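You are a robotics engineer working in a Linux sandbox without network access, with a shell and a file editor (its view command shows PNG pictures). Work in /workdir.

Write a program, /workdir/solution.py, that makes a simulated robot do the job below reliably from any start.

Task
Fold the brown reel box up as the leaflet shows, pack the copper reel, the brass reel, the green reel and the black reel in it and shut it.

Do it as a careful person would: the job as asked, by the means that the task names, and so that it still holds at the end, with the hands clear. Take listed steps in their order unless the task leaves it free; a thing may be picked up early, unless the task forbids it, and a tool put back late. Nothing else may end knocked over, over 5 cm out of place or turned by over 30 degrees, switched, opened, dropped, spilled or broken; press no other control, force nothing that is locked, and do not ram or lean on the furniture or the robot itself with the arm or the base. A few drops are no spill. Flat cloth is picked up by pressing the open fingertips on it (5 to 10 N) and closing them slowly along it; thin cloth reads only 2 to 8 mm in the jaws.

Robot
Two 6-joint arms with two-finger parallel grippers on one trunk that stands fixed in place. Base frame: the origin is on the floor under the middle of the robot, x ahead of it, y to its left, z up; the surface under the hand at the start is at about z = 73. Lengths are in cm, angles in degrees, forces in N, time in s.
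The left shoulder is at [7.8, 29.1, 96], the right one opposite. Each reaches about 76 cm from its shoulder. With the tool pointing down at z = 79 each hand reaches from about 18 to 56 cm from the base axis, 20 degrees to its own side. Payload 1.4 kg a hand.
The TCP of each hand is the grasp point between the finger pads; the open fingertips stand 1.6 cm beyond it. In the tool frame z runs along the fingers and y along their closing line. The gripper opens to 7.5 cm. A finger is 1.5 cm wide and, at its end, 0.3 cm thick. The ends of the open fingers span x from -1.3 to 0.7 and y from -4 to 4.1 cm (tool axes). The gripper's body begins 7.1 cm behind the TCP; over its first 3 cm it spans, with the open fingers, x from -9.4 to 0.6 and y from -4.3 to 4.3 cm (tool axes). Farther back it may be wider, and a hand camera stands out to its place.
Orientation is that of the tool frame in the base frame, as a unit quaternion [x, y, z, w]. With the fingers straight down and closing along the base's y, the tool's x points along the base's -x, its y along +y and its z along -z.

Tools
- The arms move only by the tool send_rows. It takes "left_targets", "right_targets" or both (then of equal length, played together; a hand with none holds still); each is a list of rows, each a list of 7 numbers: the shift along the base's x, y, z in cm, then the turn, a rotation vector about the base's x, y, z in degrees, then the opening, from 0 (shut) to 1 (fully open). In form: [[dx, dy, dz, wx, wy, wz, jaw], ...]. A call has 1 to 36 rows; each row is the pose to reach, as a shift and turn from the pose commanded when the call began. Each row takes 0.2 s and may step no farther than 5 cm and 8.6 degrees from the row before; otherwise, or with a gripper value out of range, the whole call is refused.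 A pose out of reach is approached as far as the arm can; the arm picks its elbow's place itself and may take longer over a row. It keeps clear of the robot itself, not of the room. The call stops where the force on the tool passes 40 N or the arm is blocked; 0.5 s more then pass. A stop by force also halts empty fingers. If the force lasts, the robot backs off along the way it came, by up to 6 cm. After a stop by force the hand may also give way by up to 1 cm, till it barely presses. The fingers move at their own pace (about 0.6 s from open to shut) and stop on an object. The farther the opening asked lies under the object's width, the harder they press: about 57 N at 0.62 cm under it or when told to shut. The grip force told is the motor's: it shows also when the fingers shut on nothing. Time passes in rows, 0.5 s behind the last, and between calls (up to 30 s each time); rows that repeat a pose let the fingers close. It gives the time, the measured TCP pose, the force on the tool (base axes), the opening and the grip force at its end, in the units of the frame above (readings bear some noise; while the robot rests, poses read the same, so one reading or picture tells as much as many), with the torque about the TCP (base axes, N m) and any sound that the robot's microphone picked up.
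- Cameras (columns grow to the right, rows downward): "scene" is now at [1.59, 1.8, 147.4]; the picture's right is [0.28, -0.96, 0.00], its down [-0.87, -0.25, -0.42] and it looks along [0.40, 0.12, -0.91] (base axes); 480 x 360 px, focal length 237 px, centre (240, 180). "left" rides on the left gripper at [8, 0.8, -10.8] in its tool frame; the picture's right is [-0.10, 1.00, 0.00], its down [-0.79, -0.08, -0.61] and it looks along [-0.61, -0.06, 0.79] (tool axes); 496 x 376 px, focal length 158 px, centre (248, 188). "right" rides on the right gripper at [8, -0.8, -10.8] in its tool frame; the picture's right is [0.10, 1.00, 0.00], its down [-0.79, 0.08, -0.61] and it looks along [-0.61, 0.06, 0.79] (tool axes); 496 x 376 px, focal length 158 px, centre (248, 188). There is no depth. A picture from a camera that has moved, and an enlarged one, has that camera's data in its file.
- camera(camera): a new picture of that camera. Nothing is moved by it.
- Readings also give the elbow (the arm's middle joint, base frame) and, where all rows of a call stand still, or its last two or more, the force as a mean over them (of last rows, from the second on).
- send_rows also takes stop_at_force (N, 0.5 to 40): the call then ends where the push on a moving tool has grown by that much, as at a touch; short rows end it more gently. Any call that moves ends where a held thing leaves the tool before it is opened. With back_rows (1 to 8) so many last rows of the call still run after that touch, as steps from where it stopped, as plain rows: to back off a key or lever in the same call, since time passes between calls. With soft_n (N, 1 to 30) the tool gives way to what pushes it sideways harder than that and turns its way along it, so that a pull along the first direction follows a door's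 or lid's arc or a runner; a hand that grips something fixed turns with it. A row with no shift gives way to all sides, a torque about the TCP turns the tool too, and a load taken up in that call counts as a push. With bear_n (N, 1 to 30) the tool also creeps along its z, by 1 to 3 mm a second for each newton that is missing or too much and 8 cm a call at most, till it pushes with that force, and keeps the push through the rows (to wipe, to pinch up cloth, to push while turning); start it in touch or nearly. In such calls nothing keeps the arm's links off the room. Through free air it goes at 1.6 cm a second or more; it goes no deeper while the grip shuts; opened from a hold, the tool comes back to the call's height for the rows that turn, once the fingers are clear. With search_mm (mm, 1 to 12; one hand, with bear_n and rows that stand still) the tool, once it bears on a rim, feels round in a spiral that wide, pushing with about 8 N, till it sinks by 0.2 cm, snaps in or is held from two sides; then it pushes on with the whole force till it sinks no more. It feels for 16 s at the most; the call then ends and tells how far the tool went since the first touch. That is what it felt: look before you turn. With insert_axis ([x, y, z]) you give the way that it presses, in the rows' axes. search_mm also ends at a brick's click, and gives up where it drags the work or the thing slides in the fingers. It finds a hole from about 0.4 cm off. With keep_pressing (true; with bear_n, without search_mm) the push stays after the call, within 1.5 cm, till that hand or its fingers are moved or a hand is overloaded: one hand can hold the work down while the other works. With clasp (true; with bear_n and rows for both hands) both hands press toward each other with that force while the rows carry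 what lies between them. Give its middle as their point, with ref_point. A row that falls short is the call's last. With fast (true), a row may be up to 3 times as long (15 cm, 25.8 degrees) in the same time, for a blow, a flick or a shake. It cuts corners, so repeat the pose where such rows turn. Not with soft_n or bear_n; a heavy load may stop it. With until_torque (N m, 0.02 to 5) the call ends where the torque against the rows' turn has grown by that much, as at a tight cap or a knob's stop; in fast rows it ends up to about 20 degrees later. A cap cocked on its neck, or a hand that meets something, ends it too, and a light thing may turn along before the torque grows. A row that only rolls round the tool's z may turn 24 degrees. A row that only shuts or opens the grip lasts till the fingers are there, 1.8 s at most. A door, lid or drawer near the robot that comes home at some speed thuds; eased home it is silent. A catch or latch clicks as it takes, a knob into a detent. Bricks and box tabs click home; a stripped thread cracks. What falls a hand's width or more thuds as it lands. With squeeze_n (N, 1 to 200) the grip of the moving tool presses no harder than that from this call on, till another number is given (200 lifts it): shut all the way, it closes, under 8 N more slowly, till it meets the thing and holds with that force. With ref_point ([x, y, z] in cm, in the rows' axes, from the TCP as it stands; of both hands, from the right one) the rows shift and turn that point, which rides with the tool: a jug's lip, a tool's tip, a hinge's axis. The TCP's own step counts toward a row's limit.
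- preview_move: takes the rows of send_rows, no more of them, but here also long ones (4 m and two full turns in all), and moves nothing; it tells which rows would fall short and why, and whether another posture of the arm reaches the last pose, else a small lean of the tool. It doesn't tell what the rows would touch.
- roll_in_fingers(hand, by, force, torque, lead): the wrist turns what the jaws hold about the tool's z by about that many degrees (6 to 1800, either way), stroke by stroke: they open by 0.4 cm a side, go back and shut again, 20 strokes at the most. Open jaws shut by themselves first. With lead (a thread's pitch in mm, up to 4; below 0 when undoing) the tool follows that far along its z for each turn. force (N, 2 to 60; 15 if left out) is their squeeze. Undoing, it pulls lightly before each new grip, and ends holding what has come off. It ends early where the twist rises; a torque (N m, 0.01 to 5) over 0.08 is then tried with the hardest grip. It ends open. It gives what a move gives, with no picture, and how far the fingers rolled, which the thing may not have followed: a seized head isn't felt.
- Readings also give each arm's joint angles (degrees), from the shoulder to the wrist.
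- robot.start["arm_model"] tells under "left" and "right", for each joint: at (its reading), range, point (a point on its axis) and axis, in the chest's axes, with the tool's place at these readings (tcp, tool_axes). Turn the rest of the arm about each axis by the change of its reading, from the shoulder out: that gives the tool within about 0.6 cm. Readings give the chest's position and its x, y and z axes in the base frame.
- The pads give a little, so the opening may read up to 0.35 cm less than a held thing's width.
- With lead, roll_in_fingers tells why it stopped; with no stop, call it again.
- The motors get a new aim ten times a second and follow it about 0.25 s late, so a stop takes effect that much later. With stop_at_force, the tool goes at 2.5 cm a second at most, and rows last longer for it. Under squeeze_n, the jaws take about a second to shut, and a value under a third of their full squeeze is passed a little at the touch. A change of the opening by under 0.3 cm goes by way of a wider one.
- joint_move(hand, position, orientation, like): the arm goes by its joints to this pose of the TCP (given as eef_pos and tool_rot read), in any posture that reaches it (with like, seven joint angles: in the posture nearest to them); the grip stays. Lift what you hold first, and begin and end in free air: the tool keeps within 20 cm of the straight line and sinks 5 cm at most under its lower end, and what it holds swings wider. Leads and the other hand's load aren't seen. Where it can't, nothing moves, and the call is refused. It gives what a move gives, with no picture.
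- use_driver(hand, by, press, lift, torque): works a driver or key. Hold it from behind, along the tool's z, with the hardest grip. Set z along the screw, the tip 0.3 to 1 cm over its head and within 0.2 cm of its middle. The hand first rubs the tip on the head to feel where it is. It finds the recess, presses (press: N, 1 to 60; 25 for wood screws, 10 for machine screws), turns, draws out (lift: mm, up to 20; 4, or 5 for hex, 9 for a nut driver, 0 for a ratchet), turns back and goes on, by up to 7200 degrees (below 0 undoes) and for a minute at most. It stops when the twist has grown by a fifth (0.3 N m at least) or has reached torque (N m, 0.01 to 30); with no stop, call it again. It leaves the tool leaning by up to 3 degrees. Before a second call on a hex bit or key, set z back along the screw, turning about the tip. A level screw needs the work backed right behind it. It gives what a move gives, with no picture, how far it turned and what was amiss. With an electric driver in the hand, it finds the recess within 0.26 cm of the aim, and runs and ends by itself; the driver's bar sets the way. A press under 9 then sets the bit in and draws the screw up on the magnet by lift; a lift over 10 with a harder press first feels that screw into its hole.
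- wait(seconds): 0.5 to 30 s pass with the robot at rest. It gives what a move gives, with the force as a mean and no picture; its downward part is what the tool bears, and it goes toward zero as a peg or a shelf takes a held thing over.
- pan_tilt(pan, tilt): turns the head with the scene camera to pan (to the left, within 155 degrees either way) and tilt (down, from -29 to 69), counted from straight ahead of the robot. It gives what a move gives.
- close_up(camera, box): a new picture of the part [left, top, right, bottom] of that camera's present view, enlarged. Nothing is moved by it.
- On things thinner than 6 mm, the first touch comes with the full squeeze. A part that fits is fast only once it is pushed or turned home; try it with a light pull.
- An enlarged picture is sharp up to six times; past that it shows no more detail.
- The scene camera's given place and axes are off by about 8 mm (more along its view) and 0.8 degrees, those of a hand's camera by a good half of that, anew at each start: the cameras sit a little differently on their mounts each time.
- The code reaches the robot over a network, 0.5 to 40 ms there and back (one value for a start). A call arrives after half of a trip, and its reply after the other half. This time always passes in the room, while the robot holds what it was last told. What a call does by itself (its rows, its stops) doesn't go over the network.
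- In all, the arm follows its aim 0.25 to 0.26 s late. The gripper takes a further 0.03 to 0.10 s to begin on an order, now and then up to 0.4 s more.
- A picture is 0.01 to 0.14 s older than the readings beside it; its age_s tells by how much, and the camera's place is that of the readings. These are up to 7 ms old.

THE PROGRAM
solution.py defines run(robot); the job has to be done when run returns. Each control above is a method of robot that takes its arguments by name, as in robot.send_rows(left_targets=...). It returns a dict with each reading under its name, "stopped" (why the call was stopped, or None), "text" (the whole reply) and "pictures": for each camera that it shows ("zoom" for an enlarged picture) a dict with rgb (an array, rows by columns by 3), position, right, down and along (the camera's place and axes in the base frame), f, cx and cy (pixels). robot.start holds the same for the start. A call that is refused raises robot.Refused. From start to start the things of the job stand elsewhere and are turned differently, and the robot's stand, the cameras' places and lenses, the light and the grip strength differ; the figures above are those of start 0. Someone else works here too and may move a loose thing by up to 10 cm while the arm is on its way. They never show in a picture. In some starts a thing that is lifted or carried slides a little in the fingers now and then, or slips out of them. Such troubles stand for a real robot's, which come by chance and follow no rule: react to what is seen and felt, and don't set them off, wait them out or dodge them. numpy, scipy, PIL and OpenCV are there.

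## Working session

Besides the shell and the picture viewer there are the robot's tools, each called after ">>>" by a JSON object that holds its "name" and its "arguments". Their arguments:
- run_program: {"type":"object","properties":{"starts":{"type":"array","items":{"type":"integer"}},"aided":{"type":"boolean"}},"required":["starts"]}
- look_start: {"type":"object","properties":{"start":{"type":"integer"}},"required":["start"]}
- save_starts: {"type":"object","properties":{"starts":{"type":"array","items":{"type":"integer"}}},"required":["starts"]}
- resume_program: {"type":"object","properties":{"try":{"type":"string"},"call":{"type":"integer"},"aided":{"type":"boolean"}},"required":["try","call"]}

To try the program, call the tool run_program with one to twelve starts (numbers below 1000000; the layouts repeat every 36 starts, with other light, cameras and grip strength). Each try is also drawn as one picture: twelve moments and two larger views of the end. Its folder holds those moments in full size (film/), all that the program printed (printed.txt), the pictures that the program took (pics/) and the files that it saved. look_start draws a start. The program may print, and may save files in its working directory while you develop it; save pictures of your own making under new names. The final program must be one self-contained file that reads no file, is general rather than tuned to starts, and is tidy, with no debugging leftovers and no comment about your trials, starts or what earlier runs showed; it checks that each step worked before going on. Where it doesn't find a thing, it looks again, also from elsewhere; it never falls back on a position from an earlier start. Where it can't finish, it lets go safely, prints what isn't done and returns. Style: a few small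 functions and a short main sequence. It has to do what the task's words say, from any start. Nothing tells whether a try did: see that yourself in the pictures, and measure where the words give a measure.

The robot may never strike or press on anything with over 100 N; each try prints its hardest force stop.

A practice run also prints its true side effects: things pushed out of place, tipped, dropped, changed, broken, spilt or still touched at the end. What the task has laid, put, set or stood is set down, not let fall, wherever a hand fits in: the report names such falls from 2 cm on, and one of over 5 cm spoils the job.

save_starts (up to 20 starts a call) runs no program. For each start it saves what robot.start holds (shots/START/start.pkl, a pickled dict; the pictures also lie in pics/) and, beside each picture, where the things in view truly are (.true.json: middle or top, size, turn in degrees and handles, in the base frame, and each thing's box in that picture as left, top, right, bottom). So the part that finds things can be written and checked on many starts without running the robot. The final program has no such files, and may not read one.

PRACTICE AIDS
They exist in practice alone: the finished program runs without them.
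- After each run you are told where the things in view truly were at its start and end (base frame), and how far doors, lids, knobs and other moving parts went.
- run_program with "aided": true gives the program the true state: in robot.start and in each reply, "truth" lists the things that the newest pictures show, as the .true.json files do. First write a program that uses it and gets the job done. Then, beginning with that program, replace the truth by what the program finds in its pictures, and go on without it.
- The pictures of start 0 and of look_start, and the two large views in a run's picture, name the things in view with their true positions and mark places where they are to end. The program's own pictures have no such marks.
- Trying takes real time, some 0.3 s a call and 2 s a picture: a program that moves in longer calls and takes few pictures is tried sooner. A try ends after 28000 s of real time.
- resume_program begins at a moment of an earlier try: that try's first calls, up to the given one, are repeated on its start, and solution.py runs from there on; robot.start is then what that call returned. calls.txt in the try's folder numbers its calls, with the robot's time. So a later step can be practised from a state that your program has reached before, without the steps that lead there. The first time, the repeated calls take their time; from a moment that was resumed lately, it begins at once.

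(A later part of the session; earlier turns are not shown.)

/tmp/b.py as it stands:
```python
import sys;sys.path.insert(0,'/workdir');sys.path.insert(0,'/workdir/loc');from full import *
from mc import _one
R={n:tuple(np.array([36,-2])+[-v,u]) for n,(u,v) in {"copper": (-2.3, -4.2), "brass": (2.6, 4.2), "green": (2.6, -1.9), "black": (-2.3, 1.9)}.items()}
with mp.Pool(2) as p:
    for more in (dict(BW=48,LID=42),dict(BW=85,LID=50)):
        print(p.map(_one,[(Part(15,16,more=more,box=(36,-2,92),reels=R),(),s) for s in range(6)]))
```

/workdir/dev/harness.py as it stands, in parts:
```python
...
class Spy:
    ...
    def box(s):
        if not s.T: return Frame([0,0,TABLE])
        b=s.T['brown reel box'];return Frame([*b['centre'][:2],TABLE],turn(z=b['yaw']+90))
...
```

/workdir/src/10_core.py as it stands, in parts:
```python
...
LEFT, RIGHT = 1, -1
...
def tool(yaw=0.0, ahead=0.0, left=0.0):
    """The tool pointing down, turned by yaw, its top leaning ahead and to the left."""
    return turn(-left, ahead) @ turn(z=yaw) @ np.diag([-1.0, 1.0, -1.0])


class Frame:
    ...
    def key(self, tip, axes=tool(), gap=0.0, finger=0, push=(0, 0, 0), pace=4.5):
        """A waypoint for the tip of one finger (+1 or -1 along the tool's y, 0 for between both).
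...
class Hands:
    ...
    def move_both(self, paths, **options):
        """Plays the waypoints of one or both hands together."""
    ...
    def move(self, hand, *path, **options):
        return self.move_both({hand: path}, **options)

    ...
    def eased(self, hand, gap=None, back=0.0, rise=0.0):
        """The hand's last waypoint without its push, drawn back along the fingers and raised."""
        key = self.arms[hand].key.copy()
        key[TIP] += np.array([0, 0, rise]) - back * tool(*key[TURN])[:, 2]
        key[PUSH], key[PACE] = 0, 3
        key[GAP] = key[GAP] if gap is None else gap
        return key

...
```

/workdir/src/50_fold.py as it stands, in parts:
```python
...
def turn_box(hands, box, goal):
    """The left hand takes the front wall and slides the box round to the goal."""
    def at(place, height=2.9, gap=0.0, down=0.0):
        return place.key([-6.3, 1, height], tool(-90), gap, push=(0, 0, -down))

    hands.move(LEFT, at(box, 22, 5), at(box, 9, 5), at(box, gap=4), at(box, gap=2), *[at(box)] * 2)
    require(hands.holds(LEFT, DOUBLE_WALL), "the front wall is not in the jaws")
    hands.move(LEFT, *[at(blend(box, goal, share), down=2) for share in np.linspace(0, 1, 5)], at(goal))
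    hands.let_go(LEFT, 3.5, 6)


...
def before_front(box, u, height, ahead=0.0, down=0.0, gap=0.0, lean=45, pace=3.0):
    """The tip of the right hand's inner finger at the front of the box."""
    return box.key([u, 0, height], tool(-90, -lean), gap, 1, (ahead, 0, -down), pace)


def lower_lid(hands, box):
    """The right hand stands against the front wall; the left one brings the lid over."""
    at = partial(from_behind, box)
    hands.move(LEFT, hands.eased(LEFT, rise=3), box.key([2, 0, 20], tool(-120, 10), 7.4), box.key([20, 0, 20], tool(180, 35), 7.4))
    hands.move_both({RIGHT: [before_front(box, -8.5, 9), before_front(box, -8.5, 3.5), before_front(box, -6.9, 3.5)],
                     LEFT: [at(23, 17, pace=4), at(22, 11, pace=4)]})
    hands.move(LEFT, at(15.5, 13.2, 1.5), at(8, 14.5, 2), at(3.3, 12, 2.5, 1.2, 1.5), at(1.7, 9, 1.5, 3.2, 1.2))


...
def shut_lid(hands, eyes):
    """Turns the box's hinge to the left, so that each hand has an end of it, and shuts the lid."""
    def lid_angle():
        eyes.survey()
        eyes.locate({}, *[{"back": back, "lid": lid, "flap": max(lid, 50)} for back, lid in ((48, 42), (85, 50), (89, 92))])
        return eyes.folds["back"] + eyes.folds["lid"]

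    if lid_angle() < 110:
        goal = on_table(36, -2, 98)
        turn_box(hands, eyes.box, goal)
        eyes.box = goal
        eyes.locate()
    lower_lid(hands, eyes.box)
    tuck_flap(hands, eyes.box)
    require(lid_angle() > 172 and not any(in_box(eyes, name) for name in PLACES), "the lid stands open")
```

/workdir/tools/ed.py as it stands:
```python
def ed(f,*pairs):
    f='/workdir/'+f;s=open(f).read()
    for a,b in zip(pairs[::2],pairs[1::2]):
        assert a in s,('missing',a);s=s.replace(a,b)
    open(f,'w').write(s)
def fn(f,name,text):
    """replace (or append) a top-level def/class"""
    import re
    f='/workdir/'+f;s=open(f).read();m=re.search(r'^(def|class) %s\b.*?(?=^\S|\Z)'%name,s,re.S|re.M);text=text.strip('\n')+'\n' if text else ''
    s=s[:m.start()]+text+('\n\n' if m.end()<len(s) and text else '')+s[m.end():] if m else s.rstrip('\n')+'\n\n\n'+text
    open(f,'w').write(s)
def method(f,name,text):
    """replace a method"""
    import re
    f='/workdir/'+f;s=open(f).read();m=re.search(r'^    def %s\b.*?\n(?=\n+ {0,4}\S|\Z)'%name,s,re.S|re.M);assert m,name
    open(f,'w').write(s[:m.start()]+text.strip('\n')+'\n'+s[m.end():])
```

```bash
cd /workdir && PYTHONPATH=tools python3 - <<'E'
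from ed import *
fn('src/50_fold.py','lower_lid','''
def lower_lid(hands, box, creased):
    """The right hand stands against the front wall; the left one brings the lid over.

    A lid that is creased already is pushed low down, so that its wings come over the ears.
    """
    at = partial(from_behind, box)
    hands.move(LEFT, hands.eased(LEFT, rise=3), box.key([2, 0, 20], tool(-120, 10), 7.4), box.key([20, 0, 20], tool(180, 35), 7.4))
    hands.move_both({RIGHT: [before_front(box, -8.5, 9), before_front(box, -8.5, 3.5), before_front(box, -6.9, 3.5)],
                     LEFT: [at(23, 17, pace=4), at(22, 11, pace=4)]})
    over = [at(13, 7.3), at(5, 7.3, 3, 0, 1.5)] if creased else [at(15.5, 13.2, 1.5), at(8, 14.5, 2), at(3.3, 12, 2.5, 1.2, 1.5)]
    hands.move(LEFT, *over, at(1.7, 9, 1.5, 3.2, 1.2))
''')
ed('src/50_fold.py',"lower_lid(hands, eyes.box)",'lower_lid(hands, eyes.box, eyes.folds["lid"] > 25)',"at(box, 22, 5), ","at(box, 20, 5), ")
E
python3 /tmp/b.py; python3 tools/mk2.py all
```

```text
['0:okt44!ik', '1:okt44!ik', '2:okt44!ik', '3:okt44!ik', '4:okt44!ik', '5:okt44!ik']
['0:okt37', '1:okt37', '2:okt37', '3:okt37', '4:okt37', '5:okt37']
```

>>> {"name": "run_program", "arguments": {"starts": [37,38,39,40,41,42,43,44,46,47], "aided": true}}

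```text
start 37: the program ran to its end; ended at 156 s after 86 calls; force stops 0; side effects: none; picture: runs/052_start37/film.png
truly, at the start (base frame, cm): brown reel box middle [34.8, -6.3, 73.1], turned -92.0 degrees; copper reel middle [27.8, -29.1, 74.0], turned -62.0 degrees; brown reel box inside top [35.0, -6.3, 73.3], turned -92.0 degrees; brass reel middle [39.2, 15.6, 74.0], turned -68.0 degrees; green reel middle [38.9, -30.7, 74.0], turned -145.0 degrees; black reel middle [53.7, 18.6, 74.0], turned -95.0 degrees; brown reel box right side middle [34.4, -18.0, 73.1], turned to 0.0 degrees (shut 90.0, open 0.0); brown reel box right front ear middle [25.2, -17.7, 73.1], turned to -0.0 degrees (shut 90.0, open 0.0); brown reel box right back ear middle [43.6, -18.3, 73.1], turned to 0.0 degrees (shut 90.0, open 0.0); brown reel box right lid wing middle [52.7, -17.5, 73.1], turned to 0.0 degrees (shut 90.0, open 0.0); brown reel box front wall middle [25.6, -6.0, 73.1], turned to -0.0 degrees (shut 90.0, open 0.0); brown reel box back wall middle [44.0, -6.6, 73.1], turned to -0.0 degrees (shut 90.0, open 0.0); brown reel box wall top middle [22.7, -5.9, 73.1], turned to -0.0 degrees (shut 90.0, open 0.0); slide block middle [48.0, -43.5, 73.8], turned 0.0 degrees; brown reel box inner wall middle [19.8, -5.8, 73.1], turned to -0.0 degrees (shut 90.0, open 0.0); brown reel box lid middle [52.7, -6.9, 73.1], turned to -0.0 degrees (shut 90.0, open 0.0)
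truly, at the end (base frame, cm): brown reel box middle [33.7, -7.7, 73.2], turned -92.0 degrees; copper reel middle [27.8, -29.1, 74.0], turned -62.0 degrees; brown reel box inside top [33.9, -7.7, 73.3], turned -92.0 degrees; brass reel middle [39.2, 15.6, 74.0], turned -68.0 degrees; green reel middle [38.9, -30.7, 74.0], turned -145.0 degrees; black reel middle [53.7, 18.6, 74.0], turned -95.0 degrees; brown reel box right side middle [33.3, -19.4, 73.2], turned to 0.5 degrees (shut 90.0, open 0.0); brown reel box right front ear middle [24.1, -19.1, 73.2], turned to 0.1 degrees (shut 90.0, open 0.0); brown reel box right back ear middle [42.5, -19.7, 73.2], turned to 0.2 degrees (shut 90.0, open 0.0); brown reel box front wall middle [24.5, -7.4, 73.2], turned to 0.0 degrees (shut 90.0, open 0.0); slide block middle [48.0, -43.5, 73.8], turned 0.0 degrees; brown reel box left front ear middle [24.8, 3.3, 75.2], turned to 0.1 degrees (shut 90.0, open 0.0); brown reel box left side middle [34.1, 3.0, 75.2], turned to 51.6 degrees (shut 90.0, open 0.0); brown reel box wall top middle [21.6, -7.3, 73.2], turned to 0.0 degrees (shut 90.0, open 0.0); brown reel box right lid wing middle [51.6, -18.9, 73.2], turned to 0.3 degrees (shut 90.0, open 0.0); brown reel box back wall middle [42.9, -8.0, 73.2], turned to -0.0 degrees (shut 90.0, open 0.0)
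truly, parts that move: brown reel box right side turns from 90 (shut) to 0 (open) degrees: 0 at the start, 0 to 0.7 on the way, 0.5 at the end; brown reel box right front ear turns from 90 (shut) to 0 (open) degrees: -0 at the start, -0 to 0.1 on the way, 0.1 at the end; brown reel box right back ear turns from 90 (shut) to 0 (open) degrees: 0 at the start, 0 to 0.2 on the way, 0.2 at the end; brown reel box right lid wing turns from 90 (shut) to 0 (open) degrees: 0 at the start, 0 to 0.3 on the way, 0.3 at the end; brown reel box front wall turns from 90 (shut) to 0 (open) degrees: -0 at the start, -0 to 0.3 on the way, 0 at the end; brown reel box back wall turns from 90 (shut) to 0 (open) degrees: -0 at the start, -0 to 0.1 on the way, -0 at the end; brown reel box wall top turns from 90 (shut) to 0 (open) degrees: -0 at the start, -0 to -0 on the way, 0 at the end; brown reel box inner wall turns from 90 (shut) to 0 (open) degrees: -0 at the start, -0 to -0 on the way, 0 at the end
False ['1:the side does not stand', '1:the side does not stand', '1:the side does not stand']

start 38: the program ran to its end; ended at 360 s after 185 calls; force stops 2, the hardest at 40 N; side effects: none; picture: runs/052_start38/film.png
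truly, at the start (base frame, cm): brown reel box middle [40.5, -13.8, 73.1], turned -62.0 degrees; copper reel middle [37.1, -37.6, 74.0], turned 97.0 degrees; brown reel box inside top [40.6, -13.7, 73.3], turned -62.0 degrees; brass reel middle [40.4, 14.5, 74.0], turned 12.0 degrees; green reel middle [48.2, -37.4, 74.0], turned -89.0 degrees; black reel middle [29.8, 12.8, 74.0], turned -148.0 degrees; brown reel box left side middle [35.0, -3.5, 73.1], turned to 0.0 degrees (shut 90.0, open 0.0); brown reel box left front ear middle [26.8, -7.8, 73.1], turned to -0.0 degrees (shut 90.0, open 0.0); brown reel box left back ear middle [43.1, 0.8, 73.1], turned to 0.0 degrees (shut 90.0, open 0.0); brown reel box inner wall middle [27.3, -20.9, 73.1], turned to -0.0 degrees (shut 90.0, open 0.0); brown reel box wall top middle [29.8, -19.5, 73.1], turned to -0.0 degrees (shut 90.0, open 0.0); brown reel box front wall middle [32.3, -18.2, 73.1], turned to -0.0 degrees (shut 90.0, open 0.0); brown reel box right front ear middle [37.8, -28.5, 73.1], turned to -0.0 degrees (shut 90.0, open 0.0); brown reel box left lid wing middle [51.6, 4.1, 73.1], turned to 0.0 degrees (shut 90.0, open 0.0); brown reel box back wall middle [48.6, -9.5, 73.1], turned to -0.0 degrees (shut 90.0, open 0.0); brown reel box right side middle [46.0, -24.2, 73.1], turned to 0.0 degrees (shut 90.0, open 0.0)
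truly, at the end (base frame, cm): brown reel box middle [40.8, -3.1, 73.1], turned -78.0 degrees; copper reel middle [37.1, -37.6, 74.0], turned 97.0 degrees; brown reel box inside top [41.0, -3.1, 73.3], turned -78.0 degrees; brass reel middle [34.1, 16.2, 74.0], turned 11.0 degrees; green reel middle [48.2, -37.4, 74.0], turned -89.0 degrees; black reel middle [57.9, 15.7, 74.0], turned -103.0 degrees; brown reel box right front ear middle [35.5, -11.3, 76.2], turned to 77.3 degrees (shut 90.0, open 0.0); brown reel box inner wall middle [29.1, -5.7, 79.5], turned to 1.4 degrees (shut 90.0, open 0.0); brown reel box right side middle [42.9, -12.5, 75.7], turned to 79.2 degrees (shut 90.0, open 0.0); brown reel box wall top middle [30.7, -5.3, 77.2], turned to 6.8 degrees (shut 90.0, open 0.0); brown reel box front wall middle [32.6, -4.9, 75.0], turned to 46.8 degrees (shut 90.0, open 0.0); brown reel box left side middle [38.9, 5.9, 75.7], turned to 87.2 degrees (shut 90.0, open 0.0); slide block middle [48.0, -48.5, 73.8], turned 0.0 degrees; brown reel box left front ear middle [33.0, 1.7, 75.8], turned to 84.3 degrees (shut 90.0, open 0.0); brown reel box right back ear middle [48.7, -8.4, 76.2], turned to 86.2 degrees (shut 90.0, open 0.0); brown reel box left back ear middle [45.7, 4.5, 75.8], turned to 87.9 degrees (shut 90.0, open 0.0)
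truly, parts that move: brown reel box left side turns from 90 (shut) to 0 (open) degrees: 0 at the start, -0.1 to 148 on the way, 87.2 at the end; brown reel box left front ear turns from 90 (shut) to 0 (open) degrees: -0 at the start, -32.7 to 140.5 on the way, 84.3 at the end; brown reel box left back ear turns from 90 (shut) to 0 (open) degrees: 0 at the start, -32.7 to 152.4 on the way, 87.9 at the end; brown reel box inner wall turns from 90 (shut) to 0 (open) degrees: -0 at the start, -0 to 11.7 on the way, 1.4 at the end; brown reel box wall top turns from 90 (shut) to 0 (open) degrees: -0 at the start, -0.1 to 19.8 on the way, 6.8 at the end; brown reel box front wall turns from 90 (shut) to 0 (open) degrees: -0 at the start, -0 to 90.6 on the way, 46.8 at the end; brown reel box right front ear turns from 90 (shut) to 0 (open) degrees: -0 at the start, -28.8 to 141.3 on the way, 77.3 at the end; brown reel box left lid wing turns from 90 (shut) to 0 (open) degrees: 0 at the start, 0 to 1.5 on the way, 1.5 at the end
False ['1:stopped in row 7 (left hand)', '2:stopped in row 3 (left hand)', '5:the right hand does not get ', '5:the box is not to be seen as', '5:the box is not to be seen as']

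start 39: the program ran to its end; ended at 344 s after 164 calls; force stops 0; side effects: none; picture: runs/052_start39/film.png
truly, at the start (base frame, cm): brown reel box middle [31.1, -3.9, 73.1], turned -94.0 degrees; copper reel middle [40.0, -21.5, 74.0], turned -14.0 degrees; brown reel box inside top [31.3, -3.9, 73.3], turned -94.0 degrees; brass reel middle [38.0, 17.5, 74.0], turned 109.0 degrees; green reel middle [30.8, -31.6, 74.0], turned 67.0 degrees; black reel middle [52.1, 18.5, 74.0], turned -72.0 degrees; brown reel box left side middle [32.0, 7.8, 73.1], turned to 0.0 degrees (shut 90.0, open 0.0); brown reel box left back ear middle [41.1, 7.2, 73.1], turned to 0.0 degrees (shut 90.0, open 0.0); brown reel box left front ear middle [22.7, 8.4, 73.1], turned to -0.0 degrees (shut 90.0, open 0.0); brown reel box back wall middle [40.3, -4.5, 73.1], turned to -0.0 degrees (shut 90.0, open 0.0); brown reel box right side middle [30.3, -15.6, 73.1], turned to 0.0 degrees (shut 90.0, open 0.0); brown reel box front wall middle [21.9, -3.2, 73.1], turned to -0.0 degrees (shut 90.0, open 0.0); brown reel box right back ear middle [39.5, -16.2, 73.1], turned to 0.0 degrees (shut 90.0, open 0.0); brown reel box wall top middle [19.1, -3.0, 73.1], turned to -0.0 degrees (shut 90.0, open 0.0); brown reel box left lid wing middle [50.1, 5.4, 73.1], turned to 0.0 degrees (shut 90.0, open 0.0); brown reel box right front ear middle [21.1, -14.9, 73.1], turned to -0.0 degrees (shut 90.0, open 0.0)
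truly, at the end (base frame, cm): brown reel box middle [30.7, -3.1, 73.1], turned -89.0 degrees; copper reel middle [40.1, -29.4, 74.0], turned -14.0 degrees; brown reel box inside top [30.9, -3.1, 73.3], turned -89.0 degrees; brass reel middle [38.0, 17.5, 74.0], turned 109.0 degrees; green reel middle [30.8, -31.6, 74.0], turned 67.0 degrees; black reel middle [52.1, 18.5, 74.0], turned -72.0 degrees; brown reel box right side middle [30.9, -12.3, 75.7], turned to 89.5 degrees (shut 90.0, open 0.0); slide block middle [43.0, -38.5, 73.8], turned 0.0 degrees; brown reel box right lid wing middle [45.2, -13.4, 81.8], turned to 0.2 degrees (shut 90.0, open 0.0); brown reel box right front ear middle [24.5, -9.4, 75.7], turned to 89.6 degrees (shut 90.0, open 0.0); brown reel box right back ear middle [37.2, -9.3, 75.7], turned to 89.1 degrees (shut 90.0, open 0.0); brown reel box left side middle [30.5, 6.1, 75.7], turned to 89.8 degrees (shut 90.0, open 0.0); brown reel box left lid wing middle [44.8, 7.7, 81.8], turned to 1.5 degrees (shut 90.0, open 0.0); brown reel box wall top middle [24.3, -3.2, 78.3], turned to 79.4 degrees (shut 90.0, open 0.0); brown reel box inner wall middle [24.7, -3.2, 75.9], turned to 99.7 degrees (shut 90.0, open 0.0); brown reel box front wall middle [24.0, -3.2, 75.7], turned to 89.5 degrees (shut 90.0, open 0.0)
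truly, parts that move: brown reel box left side turns from 90 (shut) to 0 (open) degrees: 0 at the start, 0 to 151.9 on the way, 89.8 at the end; brown reel box left back ear turns from 90 (shut) to 0 (open) degrees: 0 at the start, -47.2 to 152 on the way, 88.6 at the end; brown reel box left front ear turns from 90 (shut) to 0 (open) degrees: -0 at the start, -47.2 to 143.4 on the way, 89.6 at the end; brown reel box back wall turns from 90 (shut) to 0 (open) degrees: -0 at the start, -7.8 to 45.2 on the way, 45.2 at the end; brown reel box right side turns from 90 (shut) to 0 (open) degrees: 0 at the start, -0.1 to 147.7 on the way, 89.5 at the end; brown reel box front wall turns from 90 (shut) to 0 (open) degrees: -0 at the start, -0 to 90.3 on the way, 89.5 at the end; brown reel box right back ear turns from 90 (shut) to 0 (open) degrees: 0 at the start, -31.4 to 152.8 on the way, 89.1 at the end; brown reel box wall top turns from 90 (shut) to 0 (open) degrees: -0 at the start, -0.1 to 82.1 on the way, 79.4 at the end
False ['7:the panel is not in the jaws', '7:the panel is not in the jaws', '7:the panel is not in the jaws']

start 40: the program ran to its end; ended at 521 s after 264 calls; force stops 1, the hardest at 40 N; side effects: none; picture: runs/052_start40/film.png
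truly, at the start (base frame, cm): brown reel box middle [40.8, 13.1, 73.1], turned -111.0 degrees; copper reel middle [54.3, -12.9, 74.0], turned -12.0 degrees; brown reel box inside top [40.9, 13.1, 73.3], turned -111.0 degrees; brass reel middle [26.5, 31.3, 74.0], turned -26.0 degrees; green reel middle [27.5, -22.7, 74.0], turned -21.0 degrees; black reel middle [49.8, 31.9, 74.0], turned -64.0 degrees; brown reel box right front ear middle [28.0, 5.4, 73.1], turned to -0.0 degrees (shut 90.0, open 0.0); brown reel box right side middle [36.7, 2.2, 73.1], turned to -0.0 degrees (shut 90.0, open 0.0); brown reel box right back ear middle [45.2, -1.1, 73.1], turned to 0.0 degrees (shut 90.0, open 0.0); brown reel box left front ear middle [36.3, 27.3, 73.1], turned to -0.0 degrees (shut 90.0, open 0.0); brown reel box wall top middle [29.5, 17.4, 73.1], turned to 0.0 degrees (shut 90.0, open 0.0); brown reel box inner wall middle [26.8, 18.4, 73.1], turned to 0.0 degrees (shut 90.0, open 0.0); brown reel box front wall middle [32.2, 16.4, 73.1], turned to -0.0 degrees (shut 90.0, open 0.0); brown reel box left side middle [44.9, 24.1, 73.1], turned to -0.0 degrees (shut 90.0, open 0.0); brown reel box back wall middle [49.4, 9.9, 73.2], turned to 0.0 degrees (shut 90.0, open 0.0); brown reel box right lid wing middle [54.1, -3.2, 73.2], turned to 0.0 degrees (shut 90.0, open 0.0)
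truly, at the end (base frame, cm): brown reel box middle [36.0, -1.9, 73.1], turned 7.0 degrees; black reel middle [33.9, -4.2, 74.3], turned 33.0 degrees; wire guide middle [33.5, -52.5, 74.8], turned -90.0 degrees; wire guide middle [33.5, -58.0, 74.8], turned -90.0 degrees; clamp bar middle [26.5, -57.0, 73.6], turned 0.0 degrees; axle pin middle [34.4, -64.5, 76.3], turned -90.0 degrees; axle pin middle [38.2, -64.5, 76.3], turned -90.0 degrees; steel thumb nut middle [26.5, -65.5, 73.7], turned -90.0 degrees; axle pin middle [42.0, -64.5, 76.3], turned -90.0 degrees; pin rack middle [42.0, -64.5, 74.3], turned -90.0 degrees; grooved roller middle [33.0, -72.5, 73.7], turned -90.0 degrees; grooved roller middle [41.6, -72.5, 73.7], turned -90.0 degrees; slide block middle [48.0, -28.5, 73.8], turned 0.0 degrees; grooved roller middle [37.3, -79.1, 73.7], turned -90.0 degrees; grooved roller middle [50.2, -72.5, 73.7], turned -90.0 degrees; grooved roller middle [45.9, -79.1, 73.7], turned -90.0 degrees
truly, parts that move: brown reel box right front ear turns from 90 (shut) to 0 (open) degrees: -0 at the start, -28 to 141.6 on the way, 89.6 at the end; brown reel box right side turns from 90 (shut) to 0 (open) degrees: -0 at the start, -0.1 to 147 on the way, 89.1 at the end; brown reel box right back ear turns from 90 (shut) to 0 (open) degrees: 0 at the start, -28 to 152.2 on the way, 89.6 at the end; brown reel box left front ear turns from 90 (shut) to 0 (open) degrees: -0 at the start, -30.9 to 143.7 on the way, 89.6 at the end; brown reel box wall top turns from 90 (shut) to 0 (open) degrees: 0 at the start, 0 to 81.6 on the way, 77.9 at the end; brown reel box inner wall turns from 90 (shut) to 0 (open) degrees: 0 at the start, 0 to 110.9 on the way, 101.1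 at the end; brown reel box front wall turns from 90 (shut) to 0 (open) degrees: -0 at the start, -0.1 to 90.4 on the way, 89.6 at the end; brown reel box left side turns from 90 (shut) to 0 (open) degrees: -0 at the start, -0 to 147.6 on the way, 88.7 at the end
True ['1:stopped in row 13 (right han', '5:the tray has not tipped']

start 41: the program ran to its end; ended at 376 s after 182 calls; force stops 0; side effects: none; picture: runs/052_start41/film.png
truly, at the start (base frame, cm): brown reel box middle [41.9, -16.9, 73.1], turned -102.0 degrees; copper reel middle [39.0, -39.4, 74.0], turned 65.0 degrees; brown reel box inside top [42.1, -16.9, 73.3], turned -102.0 degrees; brass reel middle [40.5, 11.3, 74.0], turned -147.0 degrees; green reel middle [55.1, -35.7, 74.0], turned -66.0 degrees; black reel middle [65.2, 13.7, 74.0], turned -25.0 degrees; brown reel box right front ear middle [30.4, -26.5, 73.1], turned to -0.0 degrees (shut 90.0, open 0.0); brown reel box right side middle [39.5, -28.4, 73.1], turned to 0.0 degrees (shut 90.0, open 0.0); brown reel box front wall middle [32.9, -15.0, 73.1], turned to -0.0 degrees (shut 90.0, open 0.0); brown reel box wall top middle [30.1, -14.4, 73.1], turned to -0.0 degrees (shut 90.0, open 0.0); brown reel box inner wall middle [27.3, -13.8, 73.1], turned to -0.0 degrees (shut 90.0, open 0.0); brown reel box right back ear middle [48.5, -30.3, 73.1], turned to 0.0 degrees (shut 90.0, open 0.0); brown reel box back wall middle [50.9, -18.8, 73.1], turned to -0.0 degrees (shut 90.0, open 0.0); brown reel box left front ear middle [35.3, -3.6, 73.1], turned to -0.0 degrees (shut 90.0, open 0.0); brown reel box left side middle [44.3, -5.4, 73.1], turned to 0.0 degrees (shut 90.0, open 0.0); brown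 reel box right lid wing middle [57.5, -31.0, 73.1], turned to 0.0 degrees (shut 90.0, open 0.0)
truly, at the end (base frame, cm): brown reel box middle [30.6, -2.3, 73.1], turned -89.0 degrees; copper reel middle [39.0, -39.4, 74.0], turned 65.0 degrees; brown reel box inside top [30.8, -2.3, 73.3], turned -89.0 degrees; brass reel middle [29.1, 16.1, 74.0], turned 167.0 degrees; green reel middle [55.1, -35.7, 74.0], turned -66.0 degrees; black reel middle [65.2, 13.7, 74.0], turned -25.0 degrees; brown reel box right side middle [30.8, -11.5, 75.7], turned to 89.3 degrees (shut 90.0, open 0.0); brown reel box right lid wing middle [45.2, -12.7, 81.7], turned to 0.2 degrees (shut 90.0, open 0.0); brown reel box right back ear middle [37.1, -8.5, 75.7], turned to 88.2 degrees (shut 90.0, open 0.0); brown reel box left side middle [30.5, 6.8, 75.7], turned to 90.1 degrees (shut 90.0, open 0.0); brown reel box left lid wing middle [44.8, 8.5, 81.8], turned to 1.5 degrees (shut 90.0, open 0.0); brown reel box left front ear middle [24.2, 3.8, 75.7], turned to 89.6 degrees (shut 90.0, open 0.0); brown reel box wall top middle [24.3, -2.4, 78.3], turned to 78.3 degrees (shut 90.0, open 0.0); brown reel box left back ear middle [36.9, 4.1, 75.7], turned to 88.9 degrees (shut 90.0, open 0.0); brown reel box inner wall middle [24.7, -2.4, 75.9], turned to 100.7 degrees (shut 90.0, open 0.0); brown reel box front wall middle [23.9, -2.4, 75.7], turned to 89.6 degrees (shut 90.0, open 0.0)
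truly, parts that move: brown reel box right front ear turns from 90 (shut) to 0 (open) degrees: -0 at the start, -29.6 to 141.8 on the way, 89.6 at the end; brown reel box right side turns from 90 (shut) to 0 (open) degrees: 0 at the start, 0 to 147.3 on the way, 89.3 at the end; brown reel box front wall turns from 90 (shut) to 0 (open) degrees: -0 at the start, -0 to 90.1 on the way, 89.6 at the end; brown reel box wall top turns from 90 (shut) to 0 (open) degrees: -0 at the start, -0 to 80.8 on the way, 78.3 at the end; brown reel box inner wall turns from 90 (shut) to 0 (open) degrees: -0 at the start, -0 to 109.2 on the way, 100.7 at the end; brown reel box right back ear turns from 90 (shut) to 0 (open) degrees: 0 at the start, -29.6 to 151.3 on the way, 88.2 at the end; brown reel box back wall turns from 90 (shut) to 0 (open) degrees: -0 at the start, -4.9 to 45.2 on the way, 45 at the end; brown reel box left front ear turns from 90 (shut) to 0 (open) degrees: -0 at the start, -18.7 to 142.6 on the way, 89.6 at the end
False ['7:the panel is not in the jaws', '7:the panel is not in the jaws', '7:the panel is not in the jaws']

start 42: the program ran to its end; ended at 575 s after 295 calls; force stops 2, the hardest at 40 N; side effects: none; picture: runs/052_start42/film.png
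truly, at the start (base frame, cm): brown reel box middle [32.9, 2.4, 73.1], turned -70.0 degrees; copper reel middle [39.7, -13.8, 74.0], turned 41.0 degrees; brown reel box inside top [33.0, 2.4, 73.3], turned -70.0 degrees; brass reel middle [37.1, 28.5, 74.0], turned 4.0 degrees; green reel middle [47.8, -17.0, 74.0], turned -65.0 degrees; black reel middle [29.4, 29.9, 74.0], turned 38.0 degrees; wire guide middle [28.5, -52.5, 74.8], turned -90.0 degrees; brown reel box left side middle [28.9, 13.4, 73.1], turned to 0.0 degrees (shut 90.0, open 0.0); brown reel box left back ear middle [37.5, 16.5, 73.1], turned to 0.0 degrees (shut 90.0, open 0.0); brown reel box left front ear middle [20.2, 10.2, 73.1], turned to -0.0 degrees (shut 90.0, open 0.0); wire guide middle [28.5, -58.0, 74.8], turned -90.0 degrees; brown reel box back wall middle [41.5, 5.5, 73.1], turned to -0.0 degrees (shut 90.0, open 0.0); clamp bar middle [21.5, -57.0, 73.6], turned 0.0 degrees; brown reel box front wall middle [24.2, -0.8, 73.1], turned to -0.0 degrees (shut 90.0, open 0.0); brown reel box left lid wing middle [46.4, 18.5, 73.1], turned to 0.0 degrees (shut 90.0, open 0.0); axle pin middle [29.4, -64.5, 76.3], turned -90.0 degrees
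truly, at the end (base frame, cm): brown reel box middle [36.2, -2.5, 73.1], turned 8.0 degrees; green reel middle [37.7, 0.8, 74.3], turned 53.0 degrees; black reel middle [34.3, -4.9, 74.3], turned 180.0 degrees; wire guide middle [28.5, -52.5, 74.8], turned -90.0 degrees; wire guide middle [28.5, -58.0, 74.8], turned -90.0 degrees; clamp bar middle [21.5, -57.0, 73.6], turned 0.0 degrees; axle pin middle [29.4, -64.5, 76.3], turned -90.0 degrees; axle pin middle [33.2, -64.5, 76.3], turned -90.0 degrees; axle pin middle [37.0, -64.5, 76.3], turned -90.0 degrees; pin rack middle [37.0, -64.5, 74.3], turned -90.0 degrees; axle pin middle [40.8, -64.5, 76.3], turned -90.0 degrees; steel thumb nut middle [21.5, -65.5, 73.7], turned -90.0 degrees; grooved roller middle [28.0, -72.5, 73.7], turned -90.0 degrees; grooved roller middle [36.6, -72.5, 73.7], turned -90.0 degrees; slide block middle [43.0, -28.5, 73.8], turned 0.0 degrees; grooved roller middle [45.2, -72.5, 73.7], turned -90.0 degrees
truly, parts that move: brown reel box left side turns from 90 (shut) to 0 (open) degrees: 0 at the start, 0 to 152 on the way, 88.7 at the end; brown reel box left back ear turns from 90 (shut) to 0 (open) degrees: 0 at the start, -48.5 to 151.2 on the way, 89.7 at the end; brown reel box left front ear turns from 90 (shut) to 0 (open) degrees: -0 at the start, -48.6 to 141.4 on the way, 89.6 at the end; brown reel box back wall turns from 90 (shut) to 0 (open) degrees: -0 at the start, -6.4 to 90.5 on the way, 87.4 at the end; brown reel box front wall turns from 90 (shut) to 0 (open) degrees: -0 at the start, -0.4 to 90.3 on the way, 89.5 at the end; brown reel box left lid wing turns from 90 (shut) to 0 (open) degrees: 0 at the start, 0 to 166.5 on the way, 89.8 at the end; brown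 reel box right front ear turns from 90 (shut) to 0 (open) degrees: -0 at the start, -31.8 to 142.4 on the way, 89.6 at the end; brown reel box right side turns from 90 (shut) to 0 (open) degrees: 0 at the start, -0.1 to 147.8 on the way, 88.7 at the end
True ['2:stopped in row 11 (left hand', '2:stopped in row 11 (right han']

start 43: the program ran to its end; ended at 380 s after 182 calls; force stops 0; side effects: none; picture: runs/052_start43/film.png
truly, at the start (base frame, cm): brown reel box middle [40.2, 7.2, 73.1], turned -76.0 degrees; copper reel middle [34.0, -17.1, 74.0], turned 7.0 degrees; brown reel box inside top [40.3, 7.3, 73.3], turned -76.0 degrees; brass reel middle [40.9, 24.7, 74.0], turned -98.0 degrees; green reel middle [48.8, -22.4, 74.0], turned -128.0 degrees; black reel middle [28.9, 24.5, 74.0], turned -35.0 degrees; brown reel box left front ear middle [28.3, 16.3, 73.1], turned to -0.0 degrees (shut 90.0, open 0.0); brown reel box left side middle [37.2, 18.6, 73.1], turned to 0.0 degrees (shut 90.0, open 0.0); brown reel box front wall middle [31.2, 4.9, 73.1], turned to -0.0 degrees (shut 90.0, open 0.0); brown reel box wall top middle [28.4, 4.2, 73.1], turned to -0.0 degrees (shut 90.0, open 0.0); brown reel box inner wall middle [25.7, 3.5, 73.1], turned to -0.0 degrees (shut 90.0, open 0.0); brown reel box right front ear middle [34.1, -6.4, 73.1], turned to -0.0 degrees (shut 90.0, open 0.0); brown reel box left back ear middle [46.1, 20.9, 73.1], turned to 0.0 degrees (shut 90.0, open 0.0); brown reel box back wall middle [49.1, 9.5, 73.1], turned to -0.0 degrees (shut 90.0, open 0.0); brown reel box right side middle [43.1, -4.1, 73.1], turned to 0.0 degrees (shut 90.0, open 0.0); brown reel box left lid wing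 middle [55.2, 22.0, 73.1], turned to 0.0 degrees (shut 90.0, open 0.0)
truly, at the end (base frame, cm): brown reel box middle [30.5, 4.2, 73.1], turned -89.0 degrees; copper reel middle [34.0, -17.1, 74.0], turned 7.0 degrees; brown reel box inside top [30.6, 4.2, 73.3], turned -89.0 degrees; brass reel middle [35.7, 29.4, 74.0], turned -99.0 degrees; green reel middle [48.8, -22.4, 74.0], turned -128.0 degrees; black reel middle [28.9, 24.5, 74.0], turned -35.0 degrees; brown reel box left side middle [30.3, 13.4, 75.7], turned to 89.7 degrees (shut 90.0, open 0.0); brown reel box left lid wing middle [44.3, 15.1, 81.9], turned to 1.5 degrees (shut 90.0, open 0.0); brown reel box left front ear middle [24.0, 10.4, 75.7], turned to 89.6 degrees (shut 90.0, open 0.0); brown reel box left back ear middle [36.9, 10.7, 75.7], turned to 86.2 degrees (shut 90.0, open 0.0); brown reel box wall top middle [24.1, 4.1, 78.3], turned to 78.5 degrees (shut 90.0, open 0.0); brown reel box right side middle [30.6, -4.9, 75.7], turned to 89.4 degrees (shut 90.0, open 0.0); brown reel box right lid wing middle [44.8, -6.1, 81.9], turned to 0.3 degrees (shut 90.0, open 0.0); slide block middle [53.0, -33.5, 73.8], turned 0.0 degrees; brown reel box inner wall middle [24.5, 4.1, 75.9], turned to 100.5 degrees (shut 90.0, open 0.0); brown reel box front wall middle [23.8, 4.1, 75.7], turned to 89.6 degrees (shut 90.0, open 0.0)
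truly, parts that move: brown reel box left front ear turns from 90 (shut) to 0 (open) degrees: -0 at the start, -40.4 to 144 on the way, 89.6 at the end; brown reel box left side turns from 90 (shut) to 0 (open) degrees: 0 at the start, -0.3 to 149.8 on the way, 89.7 at the end; brown reel box front wall turns from 90 (shut) to 0 (open) degrees: -0 at the start, -0 to 90.2 on the way, 89.6 at the end; brown reel box wall top turns from 90 (shut) to 0 (open) degrees: -0 at the start, -0.1 to 80.8 on the way, 78.5 at the end; brown reel box inner wall turns from 90 (shut) to 0 (open) degrees: -0 at the start, -0 to 110.1 on the way, 100.5 at the end; brown reel box right front ear turns from 90 (shut) to 0 (open) degrees: -0 at the start, -28.3 to 139.1 on the way, 89.6 at the end; brown reel box left back ear turns from 90 (shut) to 0 (open) degrees: 0 at the start, -40.3 to 147.7 on the way, 86.2 at the end; brown reel box back wall turns from 90 (shut) to 0 (open) degrees: -0 at the start, -5.8 to 46.1 on the way, 42.4 at the end
False ['7:the panel is not in the jaws', '7:the panel is not in the jaws', '7:the panel is not in the jaws']

start 44: the program ran to its end; ended at 371 s after 177 calls; force stops 0; side effects: none; picture: runs/052_start44/film.png
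truly, at the start (base frame, cm): brown reel box middle [42.1, -5.1, 73.1], turned -81.0 degrees; copper reel middle [46.7, -31.4, 74.0], turned -85.0 degrees; brown reel box inside top [42.2, -5.1, 73.3], turned -81.0 degrees; brass reel middle [56.0, 19.5, 74.0], turned -29.0 degrees; green reel middle [67.8, -24.9, 74.0], turned 1.0 degrees; black reel middle [37.0, 13.5, 74.0], turned -6.0 degrees; wire guide middle [38.5, -67.5, 74.8], turned -90.0 degrees; clamp bar middle [31.5, -72.0, 73.6], turned 0.0 degrees; wire guide middle [38.5, -73.0, 74.8], turned -90.0 degrees; slide block middle [53.0, -43.5, 73.8], turned 0.0 degrees; brown reel box right front ear middle [34.7, -18.1, 73.1], turned to -0.0 degrees (shut 90.0, open 0.0); steel thumb nut middle [31.5, -80.5, 73.7], turned -90.0 degrees; axle pin middle [39.4, -79.5, 76.3], turned -90.0 degrees; axle pin middle [43.2, -79.5, 76.3], turned -90.0 degrees; axle pin middle [47.0, -79.5, 76.3], turned -90.0 degrees; brown reel box right side middle [43.9, -16.7, 73.1], turned to 0.0 degrees (shut 90.0, open 0.0)
truly, at the end (base frame, cm): brown reel box middle [30.6, -3.0, 73.1], turned -89.0 degrees; copper reel middle [46.7, -31.4, 74.0], turned -85.0 degrees; brown reel box inside top [30.8, -3.0, 73.3], turned -89.0 degrees; brass reel middle [56.0, 19.5, 74.0], turned -29.0 degrees; green reel middle [67.8, -24.9, 74.0], turned 1.0 degrees; black reel middle [32.2, 18.6, 74.0], turned -7.0 degrees; brown reel box right side middle [30.8, -12.2, 75.7], turned to 89.3 degrees (shut 90.0, open 0.0); brown reel box right lid wing middle [45.1, -13.4, 81.8], turned to 0.5 degrees (shut 90.0, open 0.0); brown reel box right front ear middle [24.4, -9.4, 75.7], turned to 89.6 degrees (shut 90.0, open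 0.0); brown reel box right back ear middle [37.2, -9.3, 75.7], turned to 86.3 degrees (shut 90.0, open 0.0); brown reel box left side middle [30.5, 6.1, 75.7], turned to 90.1 degrees (shut 90.0, open 0.0); brown reel box left lid wing middle [44.8, 7.8, 81.8], turned to 1.5 degrees (shut 90.0, open 0.0); brown reel box wall top middle [24.3, -3.1, 78.3], turned to 80.0 degrees (shut 90.0, open 0.0); brown reel box inner wall middle [24.7, -3.1, 75.9], turned to 99.1 degrees (shut 90.0, open 0.0); brown reel box front wall middle [24.0, -3.1, 75.7], turned to 89.5 degrees (shut 90.0, open 0.0); brown reel box left front ear middle [24.2, 3.1, 75.7], turned to 89.6 degrees (shut 90.0, open 0.0)
truly, parts that move: brown reel box right front ear turns from 90 (shut) to 0 (open) degrees: -0 at the start, -31.2 to 143.1 on the way, 89.6 at the end; brown reel box right side turns from 90 (shut) to 0 (open) degrees: 0 at the start, 0 to 147.7 on the way, 89.3 at the end; brown reel box left front ear turns from 90 (shut) to 0 (open) degrees: -0 at the start, -33.4 to 142.5 on the way, 89.6 at the end; brown reel box left side turns from 90 (shut) to 0 (open) degrees: 0 at the start, -0.1 to 148.1 on the way, 90.1 at the end; brown reel box wall top turns from 90 (shut) to 0 (open) degrees: -0 at the start, -0 to 82.2 on the way, 80 at the end; brown reel box front wall turns from 90 (shut) to 0 (open) degrees: -0 at the start, -0 to 90.2 on the way, 89.5 at the end; brown reel box inner wall turns from 90 (shut) to 0 (open) degrees: -0 at the start, -0 to 110.3 on the way, 99.1 at the end; brown reel box left back ear turns from 90 (shut) to 0 (open) degrees: 0 at the start, -33.4 to 152.9 on the way, 89.2 at the end
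False ['7:the panel is not in the jaws', '7:the panel is not in the jaws', '7:the panel is not in the jaws']

start 46: the program ran to its end; ended at 366 s after 176 calls; force stops 0; side effects: none; picture: runs/052_start46/film.png
truly, at the start (base frame, cm): brown reel box middle [40.7, -12.3, 73.1], turned -82.0 degrees; copper reel middle [36.6, -30.2, 74.0], turned 90.0 degrees; brown reel box inside top [40.9, -12.3, 73.3], turned -82.0 degrees; brass reel middle [33.7, 13.3, 74.0], turned 60.0 degrees; green reel middle [60.0, -33.3, 74.0], turned -90.0 degrees; black reel middle [59.3, 14.8, 74.0], turned -158.0 degrees; brown reel box right front ear middle [33.1, -25.1, 73.1], turned to -0.0 degrees (shut 90.0, open 0.0); brown reel box front wall middle [31.6, -13.5, 73.1], turned to -0.0 degrees (shut 90.0, open 0.0); brown reel box left front ear middle [29.9, -1.9, 73.1], turned to -0.0 degrees (shut 90.0, open 0.0); brown reel box wall top middle [28.7, -13.9, 73.1], turned to -0.0 degrees (shut 90.0, open 0.0); brown reel box right side middle [42.3, -23.9, 73.1], turned to 0.0 degrees (shut 90.0, open 0.0); brown reel box inner wall middle [25.9, -14.3, 73.1], turned to -0.0 degrees (shut 90.0, open 0.0); brown reel box left side middle [39.1, -0.7, 73.1], turned to 0.0 degrees (shut 90.0, open 0.0); brown reel box right back ear middle [51.4, -22.6, 73.1], turned to 0.0 degrees (shut 90.0, open 0.0); brown reel box back wall middle [49.8, -11.0, 73.1], turned to -0.0 degrees (shut 90.0, open 0.0); brown reel box left back ear middle [48.2, 0.6, 73.1], turned to 0.0 degrees (shut 90.0, open 0.0)
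truly, at the end (base frame, cm): brown reel box middle [30.6, -3.8, 73.1], turned -89.0 degrees; copper reel middle [36.6, -30.2, 74.0], turned 90.0 degrees; brown reel box inside top [30.8, -3.8, 73.3], turned -89.0 degrees; brass reel middle [27.3, 16.5, 74.0], turned 0.0 degrees; green reel middle [60.0, -33.3, 74.0], turned -90.0 degrees; black reel middle [54.2, 19.9, 74.0], turned -159.0 degrees; brown reel box right side middle [30.8, -12.9, 75.7], turned to 89.4 degrees (shut 90.0, open 0.0); brown reel box right lid wing middle [45.4, -14.0, 81.6], turned to 0.3 degrees (shut 90.0, open 0.0); brown reel box right back ear middle [37.1, -9.9, 75.7], turned to 89.0 degrees (shut 90.0, open 0.0); brown reel box left side middle [30.4, 5.4, 75.7], turned to 90.1 degrees (shut 90.0, open 0.0); brown reel box left lid wing middle [44.9, 7.2, 81.6], turned to 1.5 degrees (shut 90.0, open 0.0); brown reel box wall top middle [24.3, -3.9, 78.3], turned to 79.1 degrees (shut 90.0, open 0.0); brown reel box inner wall middle [24.6, -3.9, 75.9], turned to 99.9 degrees (shut 90.0, open 0.0); brown reel box front wall middle [23.9, -3.9, 75.7], turned to 89.5 degrees (shut 90.0, open 0.0); brown reel box left back ear middle [36.8, 2.7, 75.7], turned to 88.9 degrees (shut 90.0, open 0.0); brown reel box lid middle [45.0, -3.4, 81.4], turned to 4.0 degrees (shut 90.0, open 0.0)
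truly, parts that move: brown reel box right front ear turns from 90 (shut) to 0 (open) degrees: -0 at the start, -28.4 to 139.5 on the way, 89.6 at the end; brown reel box front wall turns from 90 (shut) to 0 (open) degrees: -0 at the start, -0 to 90.3 on the way, 89.5 at the end; brown reel box left front ear turns from 90 (shut) to 0 (open) degrees: -0 at the start, -54.9 to 143.3 on the way, 89.6 at the end; brown reel box wall top turns from 90 (shut) to 0 (open) degrees: -0 at the start, -0 to 81.4 on the way, 79.1 at the end; brown reel box right side turns from 90 (shut) to 0 (open) degrees: 0 at the start, 0 to 147 on the way, 89.4 at the end; brown reel box inner wall turns from 90 (shut) to 0 (open) degrees: -0 at the start, -0 to 109.8 on the way, 99.9 at the end; brown reel box left side turns from 90 (shut) to 0 (open) degrees: 0 at the start, -0.1 to 154.1 on the way, 90.1 at the end; brown reel box right back ear turns from 90 (shut) to 0 (open) degrees: 0 at the start, -28.3 to 152.6 on the way, 89 at the end
False ['7:the panel is not in the jaws', '7:the panel is not in the jaws', '7:the panel is not in the jaws']

start 47: the program ran to its end; ended at 369 s after 177 calls; force stops 0; side effects: none; picture: runs/052_start47/film.png
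truly, at the start (base frame, cm): brown reel box middle [38.4, -0.5, 73.1], turned -93.0 degrees; copper reel middle [26.1, -39.8, 74.0], turned -164.0 degrees; brown reel box inside top [38.6, -0.5, 73.3], turned -93.0 degrees; brass reel middle [27.3, 18.8, 74.0], turned -94.0 degrees; green reel middle [46.5, -28.7, 74.0], turned -96.0 degrees; black reel middle [35.6, 18.5, 74.0], turned 61.0 degrees; brown reel box left front ear middle [29.8, 11.6, 73.1], turned to -0.0 degrees (shut 90.0, open 0.0); brown reel box left side middle [39.1, 11.2, 73.1], turned to 0.0 degrees (shut 90.0, open 0.0); brown reel box front wall middle [29.2, 0.0, 73.1], turned to -0.0 degrees (shut 90.0, open 0.0); brown reel box wall top middle [26.3, 0.1, 73.1], turned to -0.0 degrees (shut 90.0, open 0.0); brown reel box inner wall middle [23.5, 0.3, 73.1], turned to -0.0 degrees (shut 90.0, open 0.0); brown reel box right side middle [37.8, -12.2, 73.1], turned to 0.0 degrees (shut 90.0, open 0.0); brown reel box right front ear middle [28.6, -11.7, 73.1], turned to -0.0 degrees (shut 90.0, open 0.0); brown reel box left back ear middle [48.2, 10.7, 73.1], turned to 0.0 degrees (shut 90.0, open 0.0); brown reel box back wall middle [47.7, -1.0, 73.1], turned to -0.0 degrees (shut 90.0, open 0.0); brown reel box right back ear middle [47.0, -12.7, 73.1], turned to 0.0 degrees (shut 90.0, open 0.0)
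truly, at the end (base frame, cm): brown reel box middle [30.4, 1.0, 73.1], turned -89.0 degrees; copper reel middle [26.1, -39.8, 74.0], turned -164.0 degrees; brown reel box inside top [30.6, 1.0, 73.3], turned -89.0 degrees; brass reel middle [27.3, 18.8, 74.0], turned -94.0 degrees; green reel middle [46.5, -28.7, 74.0], turned -96.0 degrees; black reel middle [43.0, 20.6, 74.0], turned 61.0 degrees; brown reel box left side middle [30.3, 10.1, 75.7], turned to 90.2 degrees (shut 90.0, open 0.0); brown reel box left lid wing middle [44.5, 11.8, 81.8], turned to 1.5 degrees (shut 90.0, open 0.0); brown reel box right side middle [30.6, -8.2, 75.7], turned to 88.8 degrees (shut 90.0, open 0.0); brown reel box right lid wing middle [44.9, -9.4, 81.8], turned to 0.3 degrees (shut 90.0, open 0.0); brown reel box left front ear middle [24.0, 7.1, 75.7], turned to 89.6 degrees (shut 90.0, open 0.0); brown reel box left back ear middle [36.7, 7.4, 75.7], turned to 89.4 degrees (shut 90.0, open 0.0); brown reel box right back ear middle [36.9, -5.3, 75.8], turned to 88.8 degrees (shut 90.0, open 0.0); brown reel box wall top middle [24.1, 0.9, 78.3], turned to 79.5 degrees (shut 90.0, open 0.0); brown reel box inner wall middle [24.4, 0.9, 75.9], turned to 99.6 degrees (shut 90.0, open 0.0); brown reel box front wall middle [23.7, 0.9, 75.7], turned to 89.5 degrees (shut 90.0, open 0.0)
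truly, parts that move: brown reel box left front ear turns from 90 (shut) to 0 (open) degrees: -0 at the start, -29.5 to 143.6 on the way, 89.6 at the end; brown reel box left side turns from 90 (shut) to 0 (open) degrees: 0 at the start, 0 to 147.2 on the way, 90.2 at the end; brown reel box front wall turns from 90 (shut) to 0 (open) degrees: -0 at the start, -0 to 90.1 on the way, 89.5 at the end; brown reel box wall top turns from 90 (shut) to 0 (open) degrees: -0 at the start, -0 to 80.8 on the way, 79.5 at the end; brown reel box inner wall turns from 90 (shut) to 0 (open) degrees: -0 at the start, -0 to 108.2 on the way, 99.6 at the end; brown reel box right side turns from 90 (shut) to 0 (open) degrees: 0 at the start, 0 to 146.7 on the way, 88.8 at the end; brown reel box right front ear turns from 90 (shut) to 0 (open) degrees: -0 at the start, -27.9 to 141.9 on the way, 89.6 at the end; brown reel box left back ear turns from 90 (shut) to 0 (open) degrees: 0 at the start, -29.5 to 153.2 on the way, 89.4 at the end
False ['7:the panel is not in the jaws', '7:the panel is not in the jaws', '7:the panel is not in the jaws']
```

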